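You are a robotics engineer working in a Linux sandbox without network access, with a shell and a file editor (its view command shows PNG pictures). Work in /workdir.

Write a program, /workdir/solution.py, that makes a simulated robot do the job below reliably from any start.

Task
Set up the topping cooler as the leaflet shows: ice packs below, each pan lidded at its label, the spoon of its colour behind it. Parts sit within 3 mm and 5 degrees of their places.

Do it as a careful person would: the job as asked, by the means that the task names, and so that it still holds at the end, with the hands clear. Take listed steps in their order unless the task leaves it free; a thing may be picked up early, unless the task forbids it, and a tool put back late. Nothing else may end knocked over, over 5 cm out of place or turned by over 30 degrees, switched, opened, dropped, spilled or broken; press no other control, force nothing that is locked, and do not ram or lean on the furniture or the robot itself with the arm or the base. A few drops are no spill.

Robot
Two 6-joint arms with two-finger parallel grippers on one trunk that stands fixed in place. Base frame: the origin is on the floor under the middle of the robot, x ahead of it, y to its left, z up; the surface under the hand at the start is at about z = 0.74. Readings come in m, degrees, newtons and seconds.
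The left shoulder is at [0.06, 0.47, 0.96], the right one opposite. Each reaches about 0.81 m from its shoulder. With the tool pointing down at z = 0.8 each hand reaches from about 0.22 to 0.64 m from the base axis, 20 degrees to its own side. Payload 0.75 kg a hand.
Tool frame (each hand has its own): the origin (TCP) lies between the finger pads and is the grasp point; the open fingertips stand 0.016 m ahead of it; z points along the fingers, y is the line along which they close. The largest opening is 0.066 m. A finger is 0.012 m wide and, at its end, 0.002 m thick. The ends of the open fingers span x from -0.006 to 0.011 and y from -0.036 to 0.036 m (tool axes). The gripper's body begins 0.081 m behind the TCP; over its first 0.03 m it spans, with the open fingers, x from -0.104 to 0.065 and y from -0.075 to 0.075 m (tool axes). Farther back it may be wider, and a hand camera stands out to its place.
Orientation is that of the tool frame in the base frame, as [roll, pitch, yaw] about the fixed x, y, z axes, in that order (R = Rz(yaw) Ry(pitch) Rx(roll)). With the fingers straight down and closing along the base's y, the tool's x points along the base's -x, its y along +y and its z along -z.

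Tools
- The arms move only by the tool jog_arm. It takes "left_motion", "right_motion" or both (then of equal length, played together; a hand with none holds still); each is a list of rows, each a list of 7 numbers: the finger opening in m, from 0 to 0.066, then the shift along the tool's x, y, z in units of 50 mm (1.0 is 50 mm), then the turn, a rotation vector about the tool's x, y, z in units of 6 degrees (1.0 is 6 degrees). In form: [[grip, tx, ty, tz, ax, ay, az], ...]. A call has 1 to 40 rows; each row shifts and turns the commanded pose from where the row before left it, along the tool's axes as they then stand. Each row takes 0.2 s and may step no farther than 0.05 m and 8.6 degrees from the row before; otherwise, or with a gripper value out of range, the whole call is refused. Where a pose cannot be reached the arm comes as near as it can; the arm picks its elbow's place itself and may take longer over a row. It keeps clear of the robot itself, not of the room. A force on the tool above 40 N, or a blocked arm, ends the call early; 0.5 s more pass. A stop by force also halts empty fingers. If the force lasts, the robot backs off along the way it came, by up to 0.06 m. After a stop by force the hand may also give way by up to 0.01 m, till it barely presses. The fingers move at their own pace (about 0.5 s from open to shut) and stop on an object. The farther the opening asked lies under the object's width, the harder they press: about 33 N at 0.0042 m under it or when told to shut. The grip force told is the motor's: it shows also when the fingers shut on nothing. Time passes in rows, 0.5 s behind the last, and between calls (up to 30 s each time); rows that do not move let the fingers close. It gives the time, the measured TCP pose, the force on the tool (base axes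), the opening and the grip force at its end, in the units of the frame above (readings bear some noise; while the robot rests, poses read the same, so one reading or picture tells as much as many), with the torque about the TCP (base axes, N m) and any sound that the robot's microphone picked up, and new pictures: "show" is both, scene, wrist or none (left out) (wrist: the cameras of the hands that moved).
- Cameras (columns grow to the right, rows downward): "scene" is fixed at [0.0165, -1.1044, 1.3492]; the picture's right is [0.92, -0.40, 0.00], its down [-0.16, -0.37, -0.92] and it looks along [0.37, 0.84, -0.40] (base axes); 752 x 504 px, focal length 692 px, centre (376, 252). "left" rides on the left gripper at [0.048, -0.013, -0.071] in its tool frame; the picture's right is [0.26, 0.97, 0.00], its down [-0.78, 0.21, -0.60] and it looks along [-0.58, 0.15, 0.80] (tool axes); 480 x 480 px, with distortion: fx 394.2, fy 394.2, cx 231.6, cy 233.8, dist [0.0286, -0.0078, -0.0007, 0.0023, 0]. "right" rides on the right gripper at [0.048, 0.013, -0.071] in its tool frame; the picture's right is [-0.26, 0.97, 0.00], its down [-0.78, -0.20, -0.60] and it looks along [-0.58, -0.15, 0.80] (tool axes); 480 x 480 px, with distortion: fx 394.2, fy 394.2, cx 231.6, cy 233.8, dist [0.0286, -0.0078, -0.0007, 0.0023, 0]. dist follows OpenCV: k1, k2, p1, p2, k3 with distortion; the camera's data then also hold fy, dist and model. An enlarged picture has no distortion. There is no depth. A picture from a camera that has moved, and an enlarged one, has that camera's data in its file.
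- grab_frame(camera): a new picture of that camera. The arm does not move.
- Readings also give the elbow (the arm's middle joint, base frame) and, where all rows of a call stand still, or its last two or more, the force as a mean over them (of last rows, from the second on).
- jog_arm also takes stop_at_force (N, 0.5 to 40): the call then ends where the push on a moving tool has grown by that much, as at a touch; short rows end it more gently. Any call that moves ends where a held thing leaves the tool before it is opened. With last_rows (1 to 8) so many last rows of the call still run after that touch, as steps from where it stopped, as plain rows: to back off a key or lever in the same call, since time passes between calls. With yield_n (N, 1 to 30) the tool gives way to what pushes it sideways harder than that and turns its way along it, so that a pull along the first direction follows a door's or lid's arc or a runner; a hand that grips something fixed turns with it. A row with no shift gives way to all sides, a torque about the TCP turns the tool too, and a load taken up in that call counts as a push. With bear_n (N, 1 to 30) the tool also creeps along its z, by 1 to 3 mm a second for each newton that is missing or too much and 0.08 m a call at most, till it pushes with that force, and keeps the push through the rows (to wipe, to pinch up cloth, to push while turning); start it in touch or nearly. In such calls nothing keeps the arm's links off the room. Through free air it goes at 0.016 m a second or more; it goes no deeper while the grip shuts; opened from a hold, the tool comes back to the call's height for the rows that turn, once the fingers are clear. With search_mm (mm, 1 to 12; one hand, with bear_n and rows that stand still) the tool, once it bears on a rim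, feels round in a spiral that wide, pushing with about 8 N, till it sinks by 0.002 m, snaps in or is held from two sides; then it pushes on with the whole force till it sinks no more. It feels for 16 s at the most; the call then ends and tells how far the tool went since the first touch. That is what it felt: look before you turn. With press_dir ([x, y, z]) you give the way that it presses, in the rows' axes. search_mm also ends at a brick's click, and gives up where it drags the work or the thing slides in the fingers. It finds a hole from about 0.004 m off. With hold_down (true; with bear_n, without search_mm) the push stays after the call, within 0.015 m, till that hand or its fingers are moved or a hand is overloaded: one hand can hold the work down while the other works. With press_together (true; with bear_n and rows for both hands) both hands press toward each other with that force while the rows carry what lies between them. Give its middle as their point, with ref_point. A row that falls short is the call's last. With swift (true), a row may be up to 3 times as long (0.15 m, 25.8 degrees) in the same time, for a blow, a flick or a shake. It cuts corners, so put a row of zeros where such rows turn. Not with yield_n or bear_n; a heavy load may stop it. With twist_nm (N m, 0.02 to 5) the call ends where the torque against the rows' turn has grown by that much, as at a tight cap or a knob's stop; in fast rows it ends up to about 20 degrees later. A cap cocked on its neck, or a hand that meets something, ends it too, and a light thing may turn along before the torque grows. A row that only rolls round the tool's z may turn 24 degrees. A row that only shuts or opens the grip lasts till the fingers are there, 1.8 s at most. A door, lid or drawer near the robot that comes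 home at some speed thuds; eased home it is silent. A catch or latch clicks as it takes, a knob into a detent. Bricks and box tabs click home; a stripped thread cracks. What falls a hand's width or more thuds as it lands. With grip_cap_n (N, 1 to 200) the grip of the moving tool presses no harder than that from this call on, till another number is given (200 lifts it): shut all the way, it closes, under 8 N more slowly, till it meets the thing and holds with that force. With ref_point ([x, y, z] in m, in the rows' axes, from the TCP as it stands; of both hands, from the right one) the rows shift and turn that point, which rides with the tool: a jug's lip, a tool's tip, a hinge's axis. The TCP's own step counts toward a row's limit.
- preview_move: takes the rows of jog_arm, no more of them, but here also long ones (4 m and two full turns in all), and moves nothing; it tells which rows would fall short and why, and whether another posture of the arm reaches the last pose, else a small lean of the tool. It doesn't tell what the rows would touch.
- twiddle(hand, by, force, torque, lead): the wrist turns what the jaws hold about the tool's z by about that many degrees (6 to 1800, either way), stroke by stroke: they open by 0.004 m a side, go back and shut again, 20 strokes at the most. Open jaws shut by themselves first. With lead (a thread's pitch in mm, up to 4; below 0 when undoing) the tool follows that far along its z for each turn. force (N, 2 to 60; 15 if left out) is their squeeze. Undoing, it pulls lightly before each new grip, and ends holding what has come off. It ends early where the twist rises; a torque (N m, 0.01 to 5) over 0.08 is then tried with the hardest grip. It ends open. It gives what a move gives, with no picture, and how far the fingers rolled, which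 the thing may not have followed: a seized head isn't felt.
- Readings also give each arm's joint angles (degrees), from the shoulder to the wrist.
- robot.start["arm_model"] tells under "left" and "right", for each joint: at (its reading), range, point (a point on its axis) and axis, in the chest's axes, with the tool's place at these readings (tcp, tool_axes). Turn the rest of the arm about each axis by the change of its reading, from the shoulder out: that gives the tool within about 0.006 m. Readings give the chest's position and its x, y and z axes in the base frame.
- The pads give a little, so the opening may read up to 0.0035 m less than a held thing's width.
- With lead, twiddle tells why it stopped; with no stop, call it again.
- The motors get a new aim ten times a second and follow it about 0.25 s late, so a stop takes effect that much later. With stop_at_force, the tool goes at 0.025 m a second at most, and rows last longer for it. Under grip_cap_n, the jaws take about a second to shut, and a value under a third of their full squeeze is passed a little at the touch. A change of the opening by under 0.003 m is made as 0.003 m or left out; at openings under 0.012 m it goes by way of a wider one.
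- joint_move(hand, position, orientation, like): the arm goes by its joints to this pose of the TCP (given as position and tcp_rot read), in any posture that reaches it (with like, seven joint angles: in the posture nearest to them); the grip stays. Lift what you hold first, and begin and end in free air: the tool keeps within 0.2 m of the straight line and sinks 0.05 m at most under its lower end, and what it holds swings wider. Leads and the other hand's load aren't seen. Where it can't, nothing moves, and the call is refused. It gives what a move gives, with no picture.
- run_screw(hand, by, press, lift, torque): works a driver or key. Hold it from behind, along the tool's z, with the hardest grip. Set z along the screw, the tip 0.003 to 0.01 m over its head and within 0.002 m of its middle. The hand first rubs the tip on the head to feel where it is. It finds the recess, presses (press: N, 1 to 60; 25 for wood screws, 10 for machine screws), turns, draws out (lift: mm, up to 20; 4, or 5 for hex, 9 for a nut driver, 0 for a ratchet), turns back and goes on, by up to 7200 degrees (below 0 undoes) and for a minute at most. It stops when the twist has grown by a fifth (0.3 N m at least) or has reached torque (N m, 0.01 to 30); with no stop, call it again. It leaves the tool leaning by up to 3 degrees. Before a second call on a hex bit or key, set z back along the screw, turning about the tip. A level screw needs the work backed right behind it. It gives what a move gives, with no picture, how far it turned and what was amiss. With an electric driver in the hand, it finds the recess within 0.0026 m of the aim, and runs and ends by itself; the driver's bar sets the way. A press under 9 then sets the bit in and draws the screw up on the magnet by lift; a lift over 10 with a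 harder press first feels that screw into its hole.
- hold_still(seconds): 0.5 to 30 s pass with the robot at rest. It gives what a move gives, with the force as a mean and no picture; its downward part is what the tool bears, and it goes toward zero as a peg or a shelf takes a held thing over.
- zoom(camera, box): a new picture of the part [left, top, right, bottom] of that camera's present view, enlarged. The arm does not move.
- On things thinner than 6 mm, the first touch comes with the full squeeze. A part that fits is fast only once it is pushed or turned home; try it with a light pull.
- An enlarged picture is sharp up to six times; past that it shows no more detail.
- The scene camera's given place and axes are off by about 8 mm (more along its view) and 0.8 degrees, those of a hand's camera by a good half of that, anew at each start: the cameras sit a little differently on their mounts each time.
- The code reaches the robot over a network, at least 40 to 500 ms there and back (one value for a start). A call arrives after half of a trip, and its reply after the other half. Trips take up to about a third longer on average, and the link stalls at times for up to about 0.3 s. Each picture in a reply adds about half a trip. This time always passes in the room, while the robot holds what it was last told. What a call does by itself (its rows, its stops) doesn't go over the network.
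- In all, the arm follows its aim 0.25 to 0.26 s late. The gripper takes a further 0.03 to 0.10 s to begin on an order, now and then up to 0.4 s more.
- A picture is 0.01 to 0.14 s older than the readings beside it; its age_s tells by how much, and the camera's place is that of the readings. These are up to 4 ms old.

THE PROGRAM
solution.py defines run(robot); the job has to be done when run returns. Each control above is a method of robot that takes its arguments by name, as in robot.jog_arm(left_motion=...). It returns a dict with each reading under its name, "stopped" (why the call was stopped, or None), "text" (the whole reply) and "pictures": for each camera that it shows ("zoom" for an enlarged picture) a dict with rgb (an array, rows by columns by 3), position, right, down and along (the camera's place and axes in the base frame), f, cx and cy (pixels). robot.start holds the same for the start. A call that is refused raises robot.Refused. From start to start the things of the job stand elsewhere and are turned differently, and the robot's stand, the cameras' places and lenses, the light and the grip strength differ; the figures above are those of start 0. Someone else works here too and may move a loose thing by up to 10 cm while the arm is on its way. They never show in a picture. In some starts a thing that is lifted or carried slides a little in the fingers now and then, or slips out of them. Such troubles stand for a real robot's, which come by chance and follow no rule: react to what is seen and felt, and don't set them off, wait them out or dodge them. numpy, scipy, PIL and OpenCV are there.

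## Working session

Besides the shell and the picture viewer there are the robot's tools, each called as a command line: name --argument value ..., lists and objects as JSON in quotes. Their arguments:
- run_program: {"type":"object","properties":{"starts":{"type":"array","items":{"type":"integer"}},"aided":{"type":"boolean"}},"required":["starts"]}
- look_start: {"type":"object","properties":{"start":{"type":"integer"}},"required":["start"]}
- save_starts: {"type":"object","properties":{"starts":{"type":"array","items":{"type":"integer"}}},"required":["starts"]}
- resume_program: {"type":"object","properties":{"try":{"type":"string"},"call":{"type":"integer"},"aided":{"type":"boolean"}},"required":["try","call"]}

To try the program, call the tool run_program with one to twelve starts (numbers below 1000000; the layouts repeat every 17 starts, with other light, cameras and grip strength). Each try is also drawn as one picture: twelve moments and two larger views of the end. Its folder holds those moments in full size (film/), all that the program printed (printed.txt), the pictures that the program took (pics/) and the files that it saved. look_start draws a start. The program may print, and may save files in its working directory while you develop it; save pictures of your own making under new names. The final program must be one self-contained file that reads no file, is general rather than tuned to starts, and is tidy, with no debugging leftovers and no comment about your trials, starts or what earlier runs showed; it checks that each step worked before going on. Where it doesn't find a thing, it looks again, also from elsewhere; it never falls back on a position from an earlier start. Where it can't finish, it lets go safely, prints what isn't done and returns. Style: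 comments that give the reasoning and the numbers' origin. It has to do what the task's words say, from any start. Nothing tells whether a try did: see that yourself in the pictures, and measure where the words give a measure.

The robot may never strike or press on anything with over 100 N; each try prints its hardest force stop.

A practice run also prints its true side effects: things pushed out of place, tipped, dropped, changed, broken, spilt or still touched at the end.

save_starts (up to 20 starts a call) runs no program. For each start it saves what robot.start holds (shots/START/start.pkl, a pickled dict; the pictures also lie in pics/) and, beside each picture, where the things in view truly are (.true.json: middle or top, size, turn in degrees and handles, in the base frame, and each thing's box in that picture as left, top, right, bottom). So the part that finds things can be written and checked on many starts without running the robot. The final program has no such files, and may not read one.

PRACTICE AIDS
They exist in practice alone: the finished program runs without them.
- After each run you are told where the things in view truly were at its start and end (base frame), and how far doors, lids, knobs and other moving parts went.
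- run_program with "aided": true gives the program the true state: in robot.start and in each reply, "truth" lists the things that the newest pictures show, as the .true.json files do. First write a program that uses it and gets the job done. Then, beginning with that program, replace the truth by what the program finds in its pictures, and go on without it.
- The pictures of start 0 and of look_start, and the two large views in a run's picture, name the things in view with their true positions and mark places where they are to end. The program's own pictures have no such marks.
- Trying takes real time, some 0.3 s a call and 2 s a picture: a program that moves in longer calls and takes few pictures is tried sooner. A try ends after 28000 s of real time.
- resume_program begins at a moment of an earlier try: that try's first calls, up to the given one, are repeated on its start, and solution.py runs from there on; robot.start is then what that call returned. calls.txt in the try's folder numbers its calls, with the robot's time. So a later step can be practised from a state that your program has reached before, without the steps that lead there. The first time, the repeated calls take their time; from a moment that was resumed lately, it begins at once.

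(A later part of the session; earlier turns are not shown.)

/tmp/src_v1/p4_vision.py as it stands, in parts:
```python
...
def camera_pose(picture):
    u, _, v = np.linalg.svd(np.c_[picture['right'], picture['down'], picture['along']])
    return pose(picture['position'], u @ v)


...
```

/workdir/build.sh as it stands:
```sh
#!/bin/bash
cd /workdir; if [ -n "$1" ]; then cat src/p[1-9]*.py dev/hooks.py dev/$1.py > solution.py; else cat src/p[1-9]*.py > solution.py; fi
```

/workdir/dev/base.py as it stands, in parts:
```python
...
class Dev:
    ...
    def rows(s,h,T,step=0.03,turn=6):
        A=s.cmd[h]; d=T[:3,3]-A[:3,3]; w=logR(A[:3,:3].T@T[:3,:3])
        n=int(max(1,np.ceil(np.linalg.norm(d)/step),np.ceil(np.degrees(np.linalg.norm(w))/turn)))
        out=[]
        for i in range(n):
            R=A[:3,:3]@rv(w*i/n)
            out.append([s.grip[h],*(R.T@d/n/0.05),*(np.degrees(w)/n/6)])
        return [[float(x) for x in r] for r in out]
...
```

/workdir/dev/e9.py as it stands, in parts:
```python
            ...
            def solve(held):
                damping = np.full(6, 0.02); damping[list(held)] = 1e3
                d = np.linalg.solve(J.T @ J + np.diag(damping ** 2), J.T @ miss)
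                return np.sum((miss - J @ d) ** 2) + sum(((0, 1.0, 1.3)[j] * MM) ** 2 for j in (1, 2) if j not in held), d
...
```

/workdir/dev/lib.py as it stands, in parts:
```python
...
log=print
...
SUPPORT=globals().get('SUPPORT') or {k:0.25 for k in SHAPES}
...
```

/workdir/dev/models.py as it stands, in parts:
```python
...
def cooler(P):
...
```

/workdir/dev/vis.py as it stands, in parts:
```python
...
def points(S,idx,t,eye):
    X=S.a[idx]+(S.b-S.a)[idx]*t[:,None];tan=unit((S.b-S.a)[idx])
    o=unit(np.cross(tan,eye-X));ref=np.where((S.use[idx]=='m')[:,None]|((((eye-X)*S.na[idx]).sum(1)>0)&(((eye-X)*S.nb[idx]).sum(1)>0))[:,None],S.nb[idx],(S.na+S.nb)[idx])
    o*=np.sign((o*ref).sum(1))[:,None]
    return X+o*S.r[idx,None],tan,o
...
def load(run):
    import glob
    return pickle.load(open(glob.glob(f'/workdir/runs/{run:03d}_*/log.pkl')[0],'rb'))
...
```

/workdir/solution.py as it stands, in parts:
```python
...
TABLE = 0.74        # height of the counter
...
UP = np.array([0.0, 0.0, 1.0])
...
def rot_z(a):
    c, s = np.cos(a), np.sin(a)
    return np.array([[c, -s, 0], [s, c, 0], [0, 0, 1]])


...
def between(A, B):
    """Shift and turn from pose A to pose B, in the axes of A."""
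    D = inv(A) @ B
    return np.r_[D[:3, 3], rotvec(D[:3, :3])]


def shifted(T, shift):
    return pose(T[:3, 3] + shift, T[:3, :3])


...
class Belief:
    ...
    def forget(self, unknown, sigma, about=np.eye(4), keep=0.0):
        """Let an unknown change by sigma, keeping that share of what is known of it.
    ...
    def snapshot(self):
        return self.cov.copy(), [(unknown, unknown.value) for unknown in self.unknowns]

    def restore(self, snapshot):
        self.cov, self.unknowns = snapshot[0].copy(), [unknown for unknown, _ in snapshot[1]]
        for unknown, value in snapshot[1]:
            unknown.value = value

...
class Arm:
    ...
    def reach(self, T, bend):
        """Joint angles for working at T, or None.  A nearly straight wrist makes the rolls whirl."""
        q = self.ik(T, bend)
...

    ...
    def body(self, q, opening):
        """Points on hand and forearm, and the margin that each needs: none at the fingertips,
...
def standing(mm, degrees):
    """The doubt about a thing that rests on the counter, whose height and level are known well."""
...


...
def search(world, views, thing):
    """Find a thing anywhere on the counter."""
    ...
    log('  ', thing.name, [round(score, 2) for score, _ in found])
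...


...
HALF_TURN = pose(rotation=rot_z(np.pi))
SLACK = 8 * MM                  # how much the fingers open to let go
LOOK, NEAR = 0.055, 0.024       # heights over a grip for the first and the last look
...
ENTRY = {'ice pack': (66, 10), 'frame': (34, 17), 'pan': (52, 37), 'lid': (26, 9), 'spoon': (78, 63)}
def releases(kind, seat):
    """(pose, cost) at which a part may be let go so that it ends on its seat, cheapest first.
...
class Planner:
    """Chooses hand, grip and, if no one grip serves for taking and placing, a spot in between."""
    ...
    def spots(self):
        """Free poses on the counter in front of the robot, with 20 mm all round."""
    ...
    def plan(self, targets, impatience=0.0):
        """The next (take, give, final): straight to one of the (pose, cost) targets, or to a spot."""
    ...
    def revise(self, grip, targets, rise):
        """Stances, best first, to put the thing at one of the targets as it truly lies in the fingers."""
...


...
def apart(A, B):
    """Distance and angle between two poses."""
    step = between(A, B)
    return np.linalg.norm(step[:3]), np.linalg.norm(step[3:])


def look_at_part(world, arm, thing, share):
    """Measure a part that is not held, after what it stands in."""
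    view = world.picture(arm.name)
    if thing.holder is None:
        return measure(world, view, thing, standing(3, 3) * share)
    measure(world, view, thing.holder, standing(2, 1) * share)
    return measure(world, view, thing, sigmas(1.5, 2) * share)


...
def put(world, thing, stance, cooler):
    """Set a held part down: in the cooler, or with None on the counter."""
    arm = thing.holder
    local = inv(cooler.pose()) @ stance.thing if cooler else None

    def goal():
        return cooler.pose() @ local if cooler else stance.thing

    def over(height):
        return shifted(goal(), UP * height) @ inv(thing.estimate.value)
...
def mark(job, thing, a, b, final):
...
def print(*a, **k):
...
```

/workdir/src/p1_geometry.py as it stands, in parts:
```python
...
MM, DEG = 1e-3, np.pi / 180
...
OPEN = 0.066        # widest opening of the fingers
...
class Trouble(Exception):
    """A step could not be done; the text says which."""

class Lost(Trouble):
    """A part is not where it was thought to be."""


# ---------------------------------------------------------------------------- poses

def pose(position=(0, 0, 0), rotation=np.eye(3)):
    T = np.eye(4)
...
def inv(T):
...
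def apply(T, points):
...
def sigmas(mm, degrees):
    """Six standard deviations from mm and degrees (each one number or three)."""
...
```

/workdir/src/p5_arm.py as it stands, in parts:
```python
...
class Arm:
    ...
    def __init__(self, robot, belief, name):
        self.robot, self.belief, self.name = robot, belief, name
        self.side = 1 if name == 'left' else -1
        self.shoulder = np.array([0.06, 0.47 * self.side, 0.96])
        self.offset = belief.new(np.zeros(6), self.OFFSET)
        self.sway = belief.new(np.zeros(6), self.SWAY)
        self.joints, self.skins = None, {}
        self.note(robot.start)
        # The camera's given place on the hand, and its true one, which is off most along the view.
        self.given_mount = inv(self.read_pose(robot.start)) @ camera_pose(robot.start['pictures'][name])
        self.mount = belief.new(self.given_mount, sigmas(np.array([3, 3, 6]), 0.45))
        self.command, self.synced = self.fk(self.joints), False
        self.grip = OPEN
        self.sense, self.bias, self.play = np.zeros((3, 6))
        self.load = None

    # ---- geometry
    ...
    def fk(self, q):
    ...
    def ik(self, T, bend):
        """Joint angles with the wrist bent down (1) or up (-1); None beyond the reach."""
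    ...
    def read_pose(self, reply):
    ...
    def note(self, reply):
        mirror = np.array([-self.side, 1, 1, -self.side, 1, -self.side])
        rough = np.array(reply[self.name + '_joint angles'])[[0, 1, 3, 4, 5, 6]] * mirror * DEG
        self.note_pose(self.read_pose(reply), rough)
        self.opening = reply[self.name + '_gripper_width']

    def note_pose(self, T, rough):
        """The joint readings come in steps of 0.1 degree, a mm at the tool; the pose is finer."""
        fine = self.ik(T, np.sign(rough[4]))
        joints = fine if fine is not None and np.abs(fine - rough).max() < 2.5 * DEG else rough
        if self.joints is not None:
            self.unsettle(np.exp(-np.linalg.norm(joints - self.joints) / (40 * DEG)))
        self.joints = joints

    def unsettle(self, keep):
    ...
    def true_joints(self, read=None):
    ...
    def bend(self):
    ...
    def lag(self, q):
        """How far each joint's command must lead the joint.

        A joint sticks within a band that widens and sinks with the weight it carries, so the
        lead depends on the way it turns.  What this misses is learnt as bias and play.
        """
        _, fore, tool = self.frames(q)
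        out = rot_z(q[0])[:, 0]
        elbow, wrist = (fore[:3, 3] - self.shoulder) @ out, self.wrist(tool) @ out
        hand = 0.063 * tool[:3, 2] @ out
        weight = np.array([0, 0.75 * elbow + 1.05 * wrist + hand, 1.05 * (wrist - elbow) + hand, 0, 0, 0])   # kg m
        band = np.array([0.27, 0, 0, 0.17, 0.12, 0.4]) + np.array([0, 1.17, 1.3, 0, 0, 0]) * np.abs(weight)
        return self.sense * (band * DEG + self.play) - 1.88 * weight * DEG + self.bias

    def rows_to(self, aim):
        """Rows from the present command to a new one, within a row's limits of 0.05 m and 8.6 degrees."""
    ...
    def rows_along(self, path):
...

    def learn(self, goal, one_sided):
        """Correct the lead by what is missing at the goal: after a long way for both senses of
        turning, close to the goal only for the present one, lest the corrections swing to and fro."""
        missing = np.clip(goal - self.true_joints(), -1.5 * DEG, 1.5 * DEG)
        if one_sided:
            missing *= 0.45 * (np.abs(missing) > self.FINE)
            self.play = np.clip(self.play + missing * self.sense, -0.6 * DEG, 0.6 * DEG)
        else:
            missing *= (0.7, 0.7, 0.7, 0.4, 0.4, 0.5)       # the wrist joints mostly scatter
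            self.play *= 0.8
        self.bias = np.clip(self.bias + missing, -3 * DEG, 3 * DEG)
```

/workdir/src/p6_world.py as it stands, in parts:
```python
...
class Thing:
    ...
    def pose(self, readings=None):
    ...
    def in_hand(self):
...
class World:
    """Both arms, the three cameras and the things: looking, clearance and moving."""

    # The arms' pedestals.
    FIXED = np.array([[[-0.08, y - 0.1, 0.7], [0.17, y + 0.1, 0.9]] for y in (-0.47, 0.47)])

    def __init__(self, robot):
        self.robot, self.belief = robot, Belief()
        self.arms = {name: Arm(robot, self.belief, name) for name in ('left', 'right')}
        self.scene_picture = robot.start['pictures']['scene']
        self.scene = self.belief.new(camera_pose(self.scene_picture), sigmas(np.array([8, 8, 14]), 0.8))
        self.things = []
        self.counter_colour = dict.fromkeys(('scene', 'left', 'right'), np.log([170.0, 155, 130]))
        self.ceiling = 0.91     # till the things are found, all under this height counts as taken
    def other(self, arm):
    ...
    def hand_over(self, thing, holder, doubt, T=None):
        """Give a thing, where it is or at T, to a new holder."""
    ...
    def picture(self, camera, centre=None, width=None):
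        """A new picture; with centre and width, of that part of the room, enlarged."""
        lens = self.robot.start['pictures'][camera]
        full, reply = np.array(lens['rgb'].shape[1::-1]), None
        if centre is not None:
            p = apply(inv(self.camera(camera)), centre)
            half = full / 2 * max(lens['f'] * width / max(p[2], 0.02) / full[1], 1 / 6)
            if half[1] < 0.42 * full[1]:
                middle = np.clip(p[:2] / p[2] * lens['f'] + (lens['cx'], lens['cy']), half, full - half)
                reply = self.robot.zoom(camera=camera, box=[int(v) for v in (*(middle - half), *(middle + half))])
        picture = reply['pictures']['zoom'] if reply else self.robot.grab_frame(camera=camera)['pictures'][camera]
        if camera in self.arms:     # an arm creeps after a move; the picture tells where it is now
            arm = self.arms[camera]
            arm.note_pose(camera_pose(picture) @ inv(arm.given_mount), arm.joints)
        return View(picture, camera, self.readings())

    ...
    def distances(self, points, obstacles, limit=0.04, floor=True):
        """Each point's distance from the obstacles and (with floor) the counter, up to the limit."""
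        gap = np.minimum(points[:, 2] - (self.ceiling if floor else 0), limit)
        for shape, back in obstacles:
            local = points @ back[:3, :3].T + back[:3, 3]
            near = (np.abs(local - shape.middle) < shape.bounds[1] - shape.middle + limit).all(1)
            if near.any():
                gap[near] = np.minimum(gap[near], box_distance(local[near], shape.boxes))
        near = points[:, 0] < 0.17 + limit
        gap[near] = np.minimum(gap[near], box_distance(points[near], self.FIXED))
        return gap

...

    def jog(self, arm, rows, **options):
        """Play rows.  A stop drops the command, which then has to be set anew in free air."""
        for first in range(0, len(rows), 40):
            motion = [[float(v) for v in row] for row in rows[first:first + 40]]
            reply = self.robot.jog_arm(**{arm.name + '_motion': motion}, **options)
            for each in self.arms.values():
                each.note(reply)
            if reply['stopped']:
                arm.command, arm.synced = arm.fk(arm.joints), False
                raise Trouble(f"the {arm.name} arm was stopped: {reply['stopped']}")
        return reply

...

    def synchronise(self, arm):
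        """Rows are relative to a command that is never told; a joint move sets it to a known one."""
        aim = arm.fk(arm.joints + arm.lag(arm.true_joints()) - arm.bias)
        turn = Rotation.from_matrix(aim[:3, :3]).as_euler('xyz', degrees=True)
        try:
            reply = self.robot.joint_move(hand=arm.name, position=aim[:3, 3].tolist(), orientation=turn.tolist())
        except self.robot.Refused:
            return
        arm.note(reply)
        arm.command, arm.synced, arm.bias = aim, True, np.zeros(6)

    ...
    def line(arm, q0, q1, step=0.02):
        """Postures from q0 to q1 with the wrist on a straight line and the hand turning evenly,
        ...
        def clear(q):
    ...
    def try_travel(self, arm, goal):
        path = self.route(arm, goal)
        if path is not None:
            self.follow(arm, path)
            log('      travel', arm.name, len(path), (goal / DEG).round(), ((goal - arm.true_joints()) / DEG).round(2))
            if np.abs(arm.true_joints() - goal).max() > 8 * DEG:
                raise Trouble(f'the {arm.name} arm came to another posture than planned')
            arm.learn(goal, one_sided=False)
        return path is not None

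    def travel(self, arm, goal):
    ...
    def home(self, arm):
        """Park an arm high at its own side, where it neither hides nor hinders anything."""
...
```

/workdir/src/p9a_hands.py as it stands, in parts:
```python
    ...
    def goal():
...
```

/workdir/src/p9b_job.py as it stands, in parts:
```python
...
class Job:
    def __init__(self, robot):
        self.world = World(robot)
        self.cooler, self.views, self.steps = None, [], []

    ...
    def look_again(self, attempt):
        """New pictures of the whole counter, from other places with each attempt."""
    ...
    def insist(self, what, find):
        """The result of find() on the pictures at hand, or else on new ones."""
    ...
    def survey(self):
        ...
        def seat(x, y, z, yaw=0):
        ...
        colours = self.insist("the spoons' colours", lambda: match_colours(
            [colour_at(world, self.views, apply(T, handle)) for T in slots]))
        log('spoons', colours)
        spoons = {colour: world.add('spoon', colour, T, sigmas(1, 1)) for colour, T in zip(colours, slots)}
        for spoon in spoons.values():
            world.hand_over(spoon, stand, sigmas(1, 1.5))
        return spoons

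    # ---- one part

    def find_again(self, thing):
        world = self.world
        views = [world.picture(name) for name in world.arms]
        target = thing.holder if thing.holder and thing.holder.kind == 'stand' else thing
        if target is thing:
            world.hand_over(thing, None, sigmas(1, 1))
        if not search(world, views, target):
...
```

```bash
cd /workdir && cp -r src src_013 && python3 - <<'EOF'
import re
def sub(f, a, b):
    s=open(f).read(); assert s.count(a)==1,(f,a,s.count(a)); open(f,'w').write(s.replace(a,b))
f='src/p1_geometry.py'
sub(f,'''class Lost(Trouble):
    """A part is not where it was thought to be."""
''','''class Lost(Trouble):
    """A thing is not where it was thought to be."""

    def __init__(self, thing, how='is not where it was'):
        super().__init__(f'the {thing.name} {how}')
        self.thing = thing
''')
f='src/p5_arm.py'
sub(f,'''        self.joints, self.skins = None, {}
        self.note(robot.start)
''','''        self.joints, self.skins = None, {}
        self.sense, self.bias, self.fix = np.zeros((3, 6))
        self.note(robot.start)
''')
sub(f,'''        self.grip = OPEN
        self.sense, self.bias, self.play = np.zeros((3, 6))
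        self.load = None
''','''        self.grip, self.load = OPEN, None
''')
sub(f,'''        self.note_pose(self.read_pose(reply), rough)
        self.opening = reply[self.name + '_gripper_width']

    def note_pose(self, T, rough):
        """The joint readings come in steps of 0.1 degree, a mm at the tool; the pose is finer."""
        fine = self.ik(T, np.sign(rough[4]))
        joints = fine if fine is not None and np.abs(fine - rough).max() < 2.5 * DEG else rough
        if self.joints is not None:
            self.unsettle(np.exp(-np.linalg.norm(joints - self.joints) / (40 * DEG)))
        self.joints = joints
''','''        joints = self.refined(self.read_pose(reply), rough) + self.fix
        if self.joints is not None:
            self.unsettle(np.exp(-np.linalg.norm(joints - self.joints) / (40 * DEG)))
        self.joints, self.opening = joints, reply[self.name + '_gripper_width']

    def note_picture(self, picture):
        """A picture's pose differs from the readings by a fraction of a mm.  Things are measured
        from the pictures, so the readings are brought in line with the latest."""
        joints = self.refined(camera_pose(picture) @ inv(self.given_mount), self.joints)
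        self.fix = np.clip(self.fix + joints - self.joints, -0.3 * DEG, 0.3 * DEG)
        self.joints = joints

    def refined(self, T, rough):
        """The joint readings come in steps of 0.1 degree, a mm at the tool; the pose is finer."""
        fine = self.ik(T, np.sign(rough[4]))
        return fine if fine is not None and np.abs(fine - rough).max() < 2.5 * DEG else rough
''')
sub(f,'''        lead depends on the way it turns.  What this misses is learnt as bias and play.''','''        lead depends on the way it turns.  What this misses is learnt as bias.''')
sub(f,'''        return self.sense * (band * DEG + self.play) - 1.88 * weight * DEG + self.bias''','''        return (self.sense * band - 1.88 * weight) * DEG + self.bias''')
s=open(f).read()
s=s[:s.index('    def learn(self, goal, one_sided)')]+'''    def learn(self, goal, gain):
        """Correct the lead by a share of what is missing at the goal."""
        missing = np.clip(goal - self.true_joints(), -1.5 * DEG, 1.5 * DEG)
        self.bias = np.clip(self.bias + gain * missing, -3 * DEG, 3 * DEG)

    def marks(self):
        """The points, in tool axes, whose places count: the load's corners, else the fingertips."""
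        if self.load:
            return apply(self.load.estimate.value, self.load.shape.corners)
        return np.array([[0, -self.opening / 2, 16 * MM], [0, self.opening / 2, 16 * MM]])

    def miss(self, T, q):
        """For each mark, the way from posture q to the tool pose T.  Height counts half, as the
        parts' play is sideways."""
        return (apply(T, self.marks()) - apply(self.fk(q), self.marks())) * (1, 1, 0.5)

    def corrected(self, T):
        """The posture that brings the marks to T with little turning.  Each turn brings new scatter,
        so one that moves the marks by under 20 mm a radian is not worth making."""
        q = self.true_joints()
        miss = self.miss(T, q)
        J = np.array([(miss - self.miss(T, q + d)).ravel() / 1e-5 for d in np.eye(6) * 1e-5])
        return q + np.linalg.solve(J @ J.T + len(miss) * 0.02 ** 2 * np.eye(6), J @ miss.ravel())


'''
open(f,'w').write(s)

f='src/p6_world.py'
sub(f,'''    # The arms' pedestals.
    FIXED = np.array([[[-0.08, y - 0.1, 0.7], [0.17, y + 0.1, 0.9]] for y in (-0.47, 0.47)])
''','''    # The arms' pedestals, and the space between them that the robot keeps its hands out of.
    FIXED = np.array([[[-0.08, y - 0.1, 0.7], [0.17, y + 0.1, 0.9]] for y in (-0.47, 0.47)]
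                     + [[[-0.2, -0.8, 0.7], [0.195, 0.8, 0.85]]])
''')
sub(f,'''        if camera in self.arms:     # an arm creeps after a move; the picture tells where it is now
            arm = self.arms[camera]
            arm.note_pose(camera_pose(picture) @ inv(arm.given_mount), arm.joints)
''','''        if camera in self.arms:
            self.arms[camera].note_picture(picture)
''')
sub(f,'''        near = points[:, 0] < 0.17 + limit''','''        near = points[:, 0] < self.FIXED[:, 1, 0].max() + limit''')
s=open(f).read()
a=s.index('    def jog(self');b=s.index('    def synchronise')
s=s[:a]+'''    def jog(self, arm, rows):
        """Play rows.  A stop drops the command, which then has to be set anew in free air."""
        for first in range(0, len(rows), 40):
            before = arm.opening
            motion = [[float(v) for v in row] for row in rows[first:first + 40]]
            reply = self.robot.jog_arm(**{arm.name + '_motion': motion})
            why = reply['stopped'] or next((reply[key] for key in reply if 'out of reach' in key), None)
            if why:
                reply = self.robot.hold_still(seconds=1)    # time for the fingers to shut if they are empty
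            for each in self.arms.values():
                each.note(reply)
            if why:
                arm.command, arm.synced = arm.fk(arm.joints), False
            if arm.load and arm.opening < min(before - 4 * MM, 4 * MM) + 2 * MM:
                dropped = arm.load
                self.hand_over(dropped, None, sigmas(1, 1))
                raise Lost(dropped, 'has slipped out of the fingers')
            if why:
                raise Trouble(f'the {arm.name} arm was stopped ({why})')

    def follow(self, arm, path):
        """Go through joint postures, one a row, and rest for a row at the last."""
        self.jog(arm, arm.rows_along([*path, path[-1]]))

    def slide(self, arm, T, step=0.01):
        """Move the tool straight to a pose close by."""
        q = arm.ik(T, arm.bend())
        path = None if q is None else self.line(arm, arm.true_joints(), q, step)
        if path is None:
            raise Trouble(f'the {arm.name} arm is at the end of its reach')
        self.follow(arm, path)
        return q

    def settle(self, arm, T, tolerance, tries=8):
        """Move to a pose close by, and correct till fingertips or load are that close to it."""
        def miss():
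            return np.linalg.norm(arm.miss(T, arm.true_joints()), axis=1).max()

        if miss() > 5 * MM:
            arm.learn(self.slide(arm, T), 0.4)
        trace = [round(miss() / MM, 1)]
        for _ in range(tries):
            if miss() < tolerance:
                break
            goal, arm.sense = arm.corrected(T), np.zeros(6)
            self.follow(arm, [goal])
            arm.learn(goal, 0.35)
            trace.append(round(miss() / MM, 1))
        log('      settle', np.array(trace), (arm.bias / DEG).round(1))
        return miss()

    def set_fingers(self, arm, opening):
        arm.grip = float(np.clip(opening, 0, OPEN))
        self.jog(arm, arm.rows_to(arm.command) * 2)

'''+s[b:]
s=s.replace("arm.learn(goal, one_sided=False)","arm.learn(goal, np.array([0.7, 0.7, 0.7, 0.4, 0.4, 0.5]))      # the wrist joints mostly scatter")
open(f,'w').write(s)
EOF
grep -n "note_pose" -r src dev/lib.py dev/hooks.py
```

```text
dev/lib.py:58:            if c in W.arms: a=W.arms[c];a.note_pose(camera_pose(p)@inv(a.given_mount),a.joints)
```

```bash
cd /workdir && python3 - <<'EOF'
def sub(f, a, b):
    s=open(f).read(); assert s.count(a)==1,(f,a,s.count(a)); open(f,'w').write(s.replace(a,b))
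f='src/p6_world.py'
sub(f,"""            before = arm.opening
""","")
sub(f,"arm.opening < min(before - 4 * MM, 4 * MM) + 2 * MM:","arm.opening < 4 * MM:       # the thinnest grip is 10 mm")
sub('dev/lib.py',"a=W.arms[c];a.note_pose(camera_pose(p)@inv(a.given_mount),a.joints)","W.arms[c].note_picture(p)")
EOF
cat > src/p9a_hands.py <<'EOF'
# ---------------------------------------------------------------------------- taking and placing

# How a part may lie off its grip, along and about the tool's axes: the flat pads square it up, but
# it can swing about the line between them, and slide along them.
GRIPPED = sigmas(np.array([1.5, 1, 1.5]), np.array([1.2, 3, 1.2]))
SLID = sigmas(np.array([6, 1, 6]), np.array([1.5, 9, 1.5]))
HOVER = 1.2 * MM    # a part is let go this far over its place, where nothing rubs while it is lined up


def measure(world, view, thing, *doubts):
    """Measure a thing afresh, granting it the first of the doubts, or a later one if that fits
    clearly better.  They hold about the TCP if it is held, else in level axes.

    False, with nothing changed, if it does not show there; None if it is out of sight.
    """
    before, best, outcome, hidden = world.belief.snapshot(), SUPPORT[thing.kind], None, True
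    about = inv(thing.estimate.value) if thing.in_hand() else pose(rotation=thing.pose()[:3, :3].T)
    old, trace = thing.estimate.value, []
    for doubt in doubts:
        world.belief.forget(thing.estimate, doubt, about, keep=1)
        fit = world.fit(view, thing, learn=True)
        trace.append(fit and (fit.count, round(fit.support, 2)))
        hidden = hidden and fit is None
        if fit and fit.support > best:
            best, outcome = fit.support + 0.08, world.belief.snapshot()
        world.belief.restore(before)
    world.belief.restore(outcome or before)
    log('    see', view.camera, thing.name, *trace, (between(old, thing.estimate.value) / sigmas(1, 1)).round(1))
    return None if hidden else outcome is not None


def apart(A, B):
    """Distance and angle between two poses."""
    step = between(A, B)
    return np.linalg.norm(step[:3]), np.linalg.norm(step[3:])


def look_at_holder(world, holder, views):
    """Measure the cooler or the stand; it is loose, too, and may have been nudged or moved."""
    seen = [measure(world, view, holder, standing(0.3, 0.08), standing(4, 2)) for view in views]
    if False in seen and True not in seen:
        raise Lost(holder)


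def look_at_part(world, arm, thing, share, scene=False):
    """Measure a part that is not held, after what it stands in."""
    views = [world.picture('scene', thing.pose()[:3, 3], 0.24)] * scene + [world.picture(arm.name)]
    doubts = standing(2, 2) * share, standing(7, 7)
    if thing.holder:
        look_at_holder(world, thing.holder, views)
        doubts = sigmas(1.5, 2) * share, sigmas(4, 5)
    if not measure(world, views[-1], thing, *doubts):
        raise Lost(thing)
    if scene:
        measure(world, views[0], thing, np.zeros(6))


def look_at_load(world, arm, share, cooler=None):
    """Measure the part in the fingers, and with it the cooler, so that the arm's errors cancel.
    The part hides much from the hand's camera, so the scene camera helps there."""
    thing, view = arm.load, world.picture(arm.name)
    if not measure(world, view, thing, GRIPPED * share, SLID / 2, SLID):
        raise Trouble(f'the {thing.name} does not show in the fingers')
    if cooler:
        scene = world.picture('scene', apply(thing.pose(), thing.shape.middle), 0.24)
        look_at_holder(world, cooler, [scene, view])
        measure(world, scene, thing, np.zeros(6))
        for placed in [t for t in world.things if t.holder is cooler]:
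            measure(world, view, placed, np.zeros(6))


def descend(world, arm, over, start, end):
    """Go down from one height to another in stages, lest the hand stray or lean on something."""
    for height in np.linspace(start, end, int((start - end) / (13 * MM)) + 2)[1:]:
        if world.settle(arm, over(height), 1.6 * MM, 3) > 4.5 * MM:
            raise Trouble(f'something is in the way of the {arm.name} hand')


def take(world, thing, stance):
    """Pick a part up.  False, with the hand over its place, if it is not as the plan had it."""
    arm, grip = stance.arm, stance.grip

    def over(height):
        return shifted(thing.pose() @ grip.tool, UP * height)

    def as_planned(share):
        look_at_part(world, arm, thing, share)
        distance, angle = apart(stance.thing, thing.pose())
        return distance < 6 * MM and angle < 6 * DEG

    world.home(world.other(arm))
    world.set_fingers(arm, grip.opening)
    world.travel(arm, arm.ik(over(LOOK), np.sign(stance.joints[4])))
    if not as_planned(1):
        return False
    world.settle(arm, over(NEAR), 2 * MM)
    if not as_planned(0.4):
        return False
    world.settle(arm, over(NEAR), 1.6 * MM)
    descend(world, arm, over, NEAR, 0)
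    look_at_part(world, arm, thing, 0.4)
    world.settle(arm, over(0), 1.6 * MM, 3)
    world.set_fingers(arm, 0)
    log('    gripped', round(arm.opening / MM, 1))
    # The pads give by up to 3.5 mm; a part that is gripped askew reads wider.
    if not grip.width - 6 * MM < arm.opening < (grip.width + grip.opening) / 2:
        world.set_fingers(arm, grip.opening)
        raise Lost(thing, 'was missed by the fingers')
    # The fingers have centred the part between them.
    tool = arm.tool()
    centring = tool[:3, 1] * ((tool[:3, 3] - over(0)[:3, 3]) @ tool[:3, 1])
    lift = ENTRY[thing.kind][0] * MM if thing.holder else 0.03
    world.hand_over(thing, arm, sigmas(0.3, 0.3), shifted(thing.pose(), centring))
    world.slide(arm, shifted(tool, UP * lift))
    look_at_load(world, arm, 1)
    log('    in hand', (between(grip.tool, inv(thing.estimate.value)) / sigmas(1, 1)).round(1))
    return True


def let_go(world, arm, grip, holder):
    """Open the fingers, as wide as there is room, and rise clear."""
    obstacles = world.obstacles()
    world.hand_over(arm.load, holder, sigmas(0.5, 0.5))
    roomy = world.distances(arm.body(arm.true_joints(), grip.opening)[0], obstacles, floor=False).min() > 3 * MM
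    world.set_fingers(arm, grip.opening if roomy else grip.width + SLACK)
    start = arm.tool()
    world.slide(arm, shifted(start, UP * NEAR), 8 * MM)
    world.slide(arm, shifted(start, UP * LOOK))


def put(world, thing, stance, cooler):
    """Set a held part down: in the cooler, or with None on the counter."""
    arm = thing.holder
    local = inv(cooler.pose()) @ stance.thing if cooler else None

    def goal():
        return cooler.pose() @ local if cooler else stance.thing

    def over(height):
        return shifted(goal(), UP * height) @ inv(thing.estimate.value)

    high, low = np.array(ENTRY[thing.kind] if cooler else (30, 12)) * MM
    world.travel(arm, arm.ik(over(high), np.sign(stance.joints[4])))
    look_at_load(world, arm, 0.4, cooler)
    if cooler:
        world.settle(arm, over((high + low) / 2), 2 * MM)
        world.settle(arm, over(low), 1.5 * MM, 4)
        look_at_load(world, arm, 0.2, cooler)
    world.settle(arm, over(low), (1.1 if cooler else 2) * MM)
    # What is learnt while the part may rub on its guides does not hold for the way back.
    bias = arm.bias
    try:
        descend(world, arm, over, low, HOVER)
        for _ in range(3 if cooler else 0):
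            world.settle(arm, over(HOVER), 1.0 * MM, 5)
            look_at_load(world, arm, 0.2, cooler)
            log('    hover', (between(goal(), thing.pose()) / sigmas(1, 1)).round(1))
            if world.settle(arm, over(HOVER), 1.3 * MM, 0) < 1.3 * MM:
                break
    finally:
        arm.bias = bias
    let_go(world, arm, stance.grip, cooler)
    # The part has sunk onto its place.
    T = thing.pose()
    if cooler is None:
        flat = T[:3, :3] @ goal()[:3, :3].T
        T = pose(T[:3, 3], rot_z(np.arctan2(flat[1, 0], flat[0, 0])) @ goal()[:3, :3])
    world.hand_over(thing, cooler, sigmas(0.5, 0.5), shifted(T, UP * (goal()[2, 3] - T[2, 3])))


EOF
python3 - <<'EOF'
f='/workdir/src/p9b_job.py'
s=open(f).read()
s=s[:s.index('    # ---- one part')]+'''    # ---- when something goes wrong

    def back_off(self):
        """Bring hands that are down among the things straight up, and give stopped arms a known command."""
        world = self.world
        for arm in world.arms.values():
            for height in (0.05, 0.02):
                above = shifted(arm.tool(), UP * height)
                if arm.tool()[2, 3] < 0.97 and arm.reach(above, arm.bend()) is not None:
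                    world.slide(arm, above)
                    break
            if not arm.synced:
                world.synchronise(arm)

    def find_again(self, thing):
        """Look for a lost thing: from where the hands are, then from all round."""
        world = self.world
        last = thing.pose()
        if thing.holder:
            world.hand_over(thing, None, sigmas(1, 1))
        # Till it is found it may be anywhere, so the hands stay over its height.
        world.ceiling = TABLE + thing.shape.bounds[1, 2] + 0.01
        try:
            if not search(world, [world.picture(name) for name in world.arms], thing):
                self.look_again(0)
                self.insist(f'the {thing.name}', lambda: search(world, self.views, thing))
        finally:
            world.ceiling = TABLE
        log('FOUND', thing.name, last[:3, 3], thing.pose()[:3, 3])

    # ---- one part

    def error(self, thing, seat):
        """How far a part is from its seat."""
        return min((apart(self.cooler.pose() @ seat @ turn, thing.pose()) for turn in (np.eye(4), HALF_TURN)),
                   key=lambda e: e[1])

    def seated(self, thing, seat):
        distance, angle = self.error(thing, seat)
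        log('  off seat', round(distance / MM, 1), round(angle / DEG, 1), (inv(self.cooler.pose()) @ thing.pose() - seat)[:3, 3] / MM)
        return thing.holder is self.cooler and distance < 2.6 * MM and angle < 4.5 * DEG

    def fetch(self, thing, seat, attempt):
        targets = releases(thing.kind, self.cooler.pose() @ seat)
        self.plan = grasp, give, final = Planner(self.world, thing).plan(targets, 3 * attempt)
        mark(self, thing, grasp, give, final)
        take(self.world, thing, grasp)

    def deliver(self, thing, seat):
        """Put the held part on its seat, or on a spot on the way there."""
        world, (grasp, give, final) = self.world, self.plan
        planner, arm = Planner(world, thing), thing.holder
        if final:
            targets = releases(thing.kind, self.cooler.pose() @ seat)
            stances = planner.revise(grasp.grip, targets, ENTRY[thing.kind][0] * MM)
        else:
            stances = planner.revise(grasp.grip, [(give.thing, 0)], LOOK)
        if not stances:
            final, stances = False, planner.revise(grasp.grip, [(T, 0) for T in planner.spots()], LOOK)
        if not stances:
            raise Trouble(f'there is no place for the {thing.name}')
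        put(world, thing, stances[0], self.cooler if final else None)
        look_at_part(world, arm, thing, 1, scene=final)

    def bring(self, thing, seat):
        for attempt in range(10):
            try:
                if not thing.in_hand():
                    self.fetch(thing, seat, attempt)
                if thing.in_hand():
                    self.deliver(thing, seat)
                if self.seated(thing, seat):
                    return
            except Trouble as trouble:
                print(f'{trouble}; trying again')
                self.back_off()
                if isinstance(trouble, Lost):
                    self.find_again(trouble.thing)
        raise Trouble(f'the {thing.name} could not be seated')

    def work(self):
        while self.steps:
            self.bring(*self.steps[0])
            self.steps.pop(0)
        for arm in self.world.arms.values():
            self.world.home(arm)


def run(robot):
    job = Job(robot)
    try:
        job.survey()
        job.work()
    except (Trouble, robot.Refused) as trouble:
        print('Not finished:', trouble)
'''
s=s.replace("self.cooler, self.views, self.steps = None, [], []","self.cooler, self.views, self.steps, self.plan = None, [], [], None")
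open(f,'w').write(s)
EOF
cat dev/e8.py; cat > dev/e10.py <<'EOF'
_work = Job.work
def work(self):
    self.steps = self.steps[-3:]
    _work(self)
Job.work = work
EOF
./build.sh e10 && python3 -c "import ast;ast.parse(open('solution.py').read())"
```

```text
def run(robot):
    R = Recorder(robot); t0 = time.time()
    try: plain_run(R)
    except Exception: print(traceback.format_exc())
    finally: R.save(); say('END', R.n, R.last['time_s'], time.time() - t0)
```

run_program --starts '[0]' --aided true

```text
start 0: the program crashed; ended at 138 s after 49 calls; force stops 0; side effects: none; picture: runs/018_start0/film.png
truly, at the start (base frame, m): ice pack middle [0.413, 0.289, 0.75], turned -115.0 degrees; ice pack middle [0.524, 0.303, 0.75], turned -101.0 degrees; pan frame middle [0.727, 0.374, 0.746], turned -99.0 degrees; strawberry pan middle [0.412, -0.36, 0.77], turned -116.0 degrees; topping lid middle [0.616, -0.142, 0.753], turned -77.0 degrees; red topping spoon middle [0.543, 0.416, 0.81], turned -86.0 degrees; blueberry pan middle [0.478, -0.114, 0.77], turned -81.0 degrees; topping lid middle [0.631, -0.239, 0.753], turned -89.0 degrees; blue topping spoon middle [0.588, 0.419, 0.81], turned -86.0 degrees; chocolate chip pan middle [0.408, -0.22, 0.77], turned -97.0 degrees; topping lid middle [0.576, -0.335, 0.753], turned -87.0 degrees; brown topping spoon middle [0.498, 0.413, 0.81], turned -86.0 degrees; spoon drying stand middle [0.539, 0.416, 0.765], turned -86.0 degrees; topping cooler middle [0.544, 0.07, 0.776], turned -90.0 degrees
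truly, at the end (base frame, m): ice pack middle [0.413, 0.289, 0.75], turned -115.0 degrees; ice pack middle [0.524, 0.303, 0.75], turned -101.0 degrees; pan frame middle [0.727, 0.374, 0.746], turned -99.0 degrees; strawberry pan middle [0.412, -0.36, 0.77], turned -116.0 degrees; topping lid middle [0.616, -0.142, 0.753], turned -77.0 degrees; red topping spoon middle [0.543, 0.416, 0.81], turned -86.0 degrees; blueberry pan middle [0.478, -0.114, 0.77], turned -81.0 degrees; topping lid middle [0.631, -0.239, 0.753], turned -89.0 degrees; blue topping spoon middle [0.588, 0.419, 0.81], turned -86.0 degrees; chocolate chip pan middle [0.408, -0.22, 0.77], turned -97.0 degrees; topping lid middle [0.576, -0.335, 0.753], turned -87.0 degrees; brown topping spoon middle [0.498, 0.413, 0.81], turned -86.0 degrees
Traceback (most recent call last):
  File "solution.py", line 1946, in run
    job.work()
    ~~~~~~~~^^
  File "solution.py", line 2034, in work
    _work(self)
    ~~~~~^^^^^^
  File "solution.py", line 1936, in work
    self.bring(*self.steps[0])
    ~~~~~~~~~~^^^^^^^^^^^^^^^^
  File "solution.py", line 1922, in bring
    self.fetch(thing, seat, attempt)
    ~~~~~~~~~~^^^^^^^^^^^^^^^^^^^^^^
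  File "solution.py", line 1899, in fetch
    mark(self, thing, grasp, give, final)
    ~~~~^^^^^^^^^^^^^^^^^^^^^^^^^^^^^^^^^
  File "solution.py", line 1978, in mark
    R = job.world.robot; save_state(job, f'leg{R.n:04d}')
                                              ^^^^^^^^^
TypeError: unsupported format string passed to function.__format__
```

```bash
cd /workdir && cat dev/e8.py >> dev/hooks.py && : > dev/e8.py && ./build.sh e10 && tail -12 solution.py
```

```text
Job.__init__ = job_init
plain_run = run
def run(robot):
    R = Recorder(robot); t0 = time.time()
    try: plain_run(R)
    except Exception: print(traceback.format_exc())
    finally: R.save(); say('END', R.n, R.last['time_s'], time.time() - t0)
_work = Job.work
def work(self):
    self.steps = self.steps[-3:]
    _work(self)
Job.work = work
```

run_program --starts '[0]' --aided true

```text
start 0: the program ran to its end; ended at 616 s after 395 calls; force stops 0; side effects: none; picture: runs/019_start0/film.png
truly, at the start (base frame, m): ice pack middle [0.413, 0.289, 0.75], turned -115.0 degrees; ice pack middle [0.524, 0.303, 0.75], turned -101.0 degrees; pan frame middle [0.727, 0.374, 0.746], turned -99.0 degrees; strawberry pan middle [0.412, -0.36, 0.77], turned -116.0 degrees; topping lid middle [0.616, -0.142, 0.753], turned -77.0 degrees; red topping spoon middle [0.543, 0.416, 0.81], turned -86.0 degrees; blueberry pan middle [0.478, -0.114, 0.77], turned -81.0 degrees; topping lid middle [0.631, -0.239, 0.753], turned -89.0 degrees; blue topping spoon middle [0.588, 0.419, 0.81], turned -86.0 degrees; chocolate chip pan middle [0.408, -0.22, 0.77], turned -97.0 degrees; topping lid middle [0.576, -0.335, 0.753], turned -87.0 degrees; brown topping spoon middle [0.498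, 0.413, 0.81], turned -86.0 degrees; spoon drying stand middle [0.539, 0.416, 0.765], turned -86.0 degrees; topping cooler middle [0.544, 0.07, 0.776], turned -90.0 degrees
truly, at the end (base frame, m): ice pack middle [0.413, 0.289, 0.75], turned -115.0 degrees; ice pack middle [0.524, 0.303, 0.75], turned -101.0 degrees; pan frame middle [0.727, 0.374, 0.746], turned -99.0 degrees; strawberry pan middle [0.412, -0.36, 0.77], turned -116.0 degrees; topping lid middle [0.616, -0.142, 0.753], turned -77.0 degrees; red topping spoon middle [0.543, 0.416, 0.81], turned -86.0 degrees; blueberry pan middle [0.478, -0.114, 0.77], turned -81.0 degrees; topping lid middle [0.631, -0.239, 0.753], turned -89.0 degrees; blue topping spoon middle [0.588, 0.419, 0.81], turned -86.0 degrees; chocolate chip pan middle [0.408, -0.22, 0.77], turned -97.0 degrees; topping lid middle [0.576, -0.335, 0.753], turned -87.0 degrees; brown topping spoon middle [0.622, 0.0, 0.819], turned -91.0 degrees
something is in the way of the right hand; trying again
something is in the way of the right hand; trying again
something is in the way of the right hand; trying again
something is in the way of the right hand; trying again
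something is in the way of the right hand; trying again
something is in the way of the right hand; trying again
the brown spoon was missed by the fingers; trying again
Not finished: the brown spoon cannot be found
```

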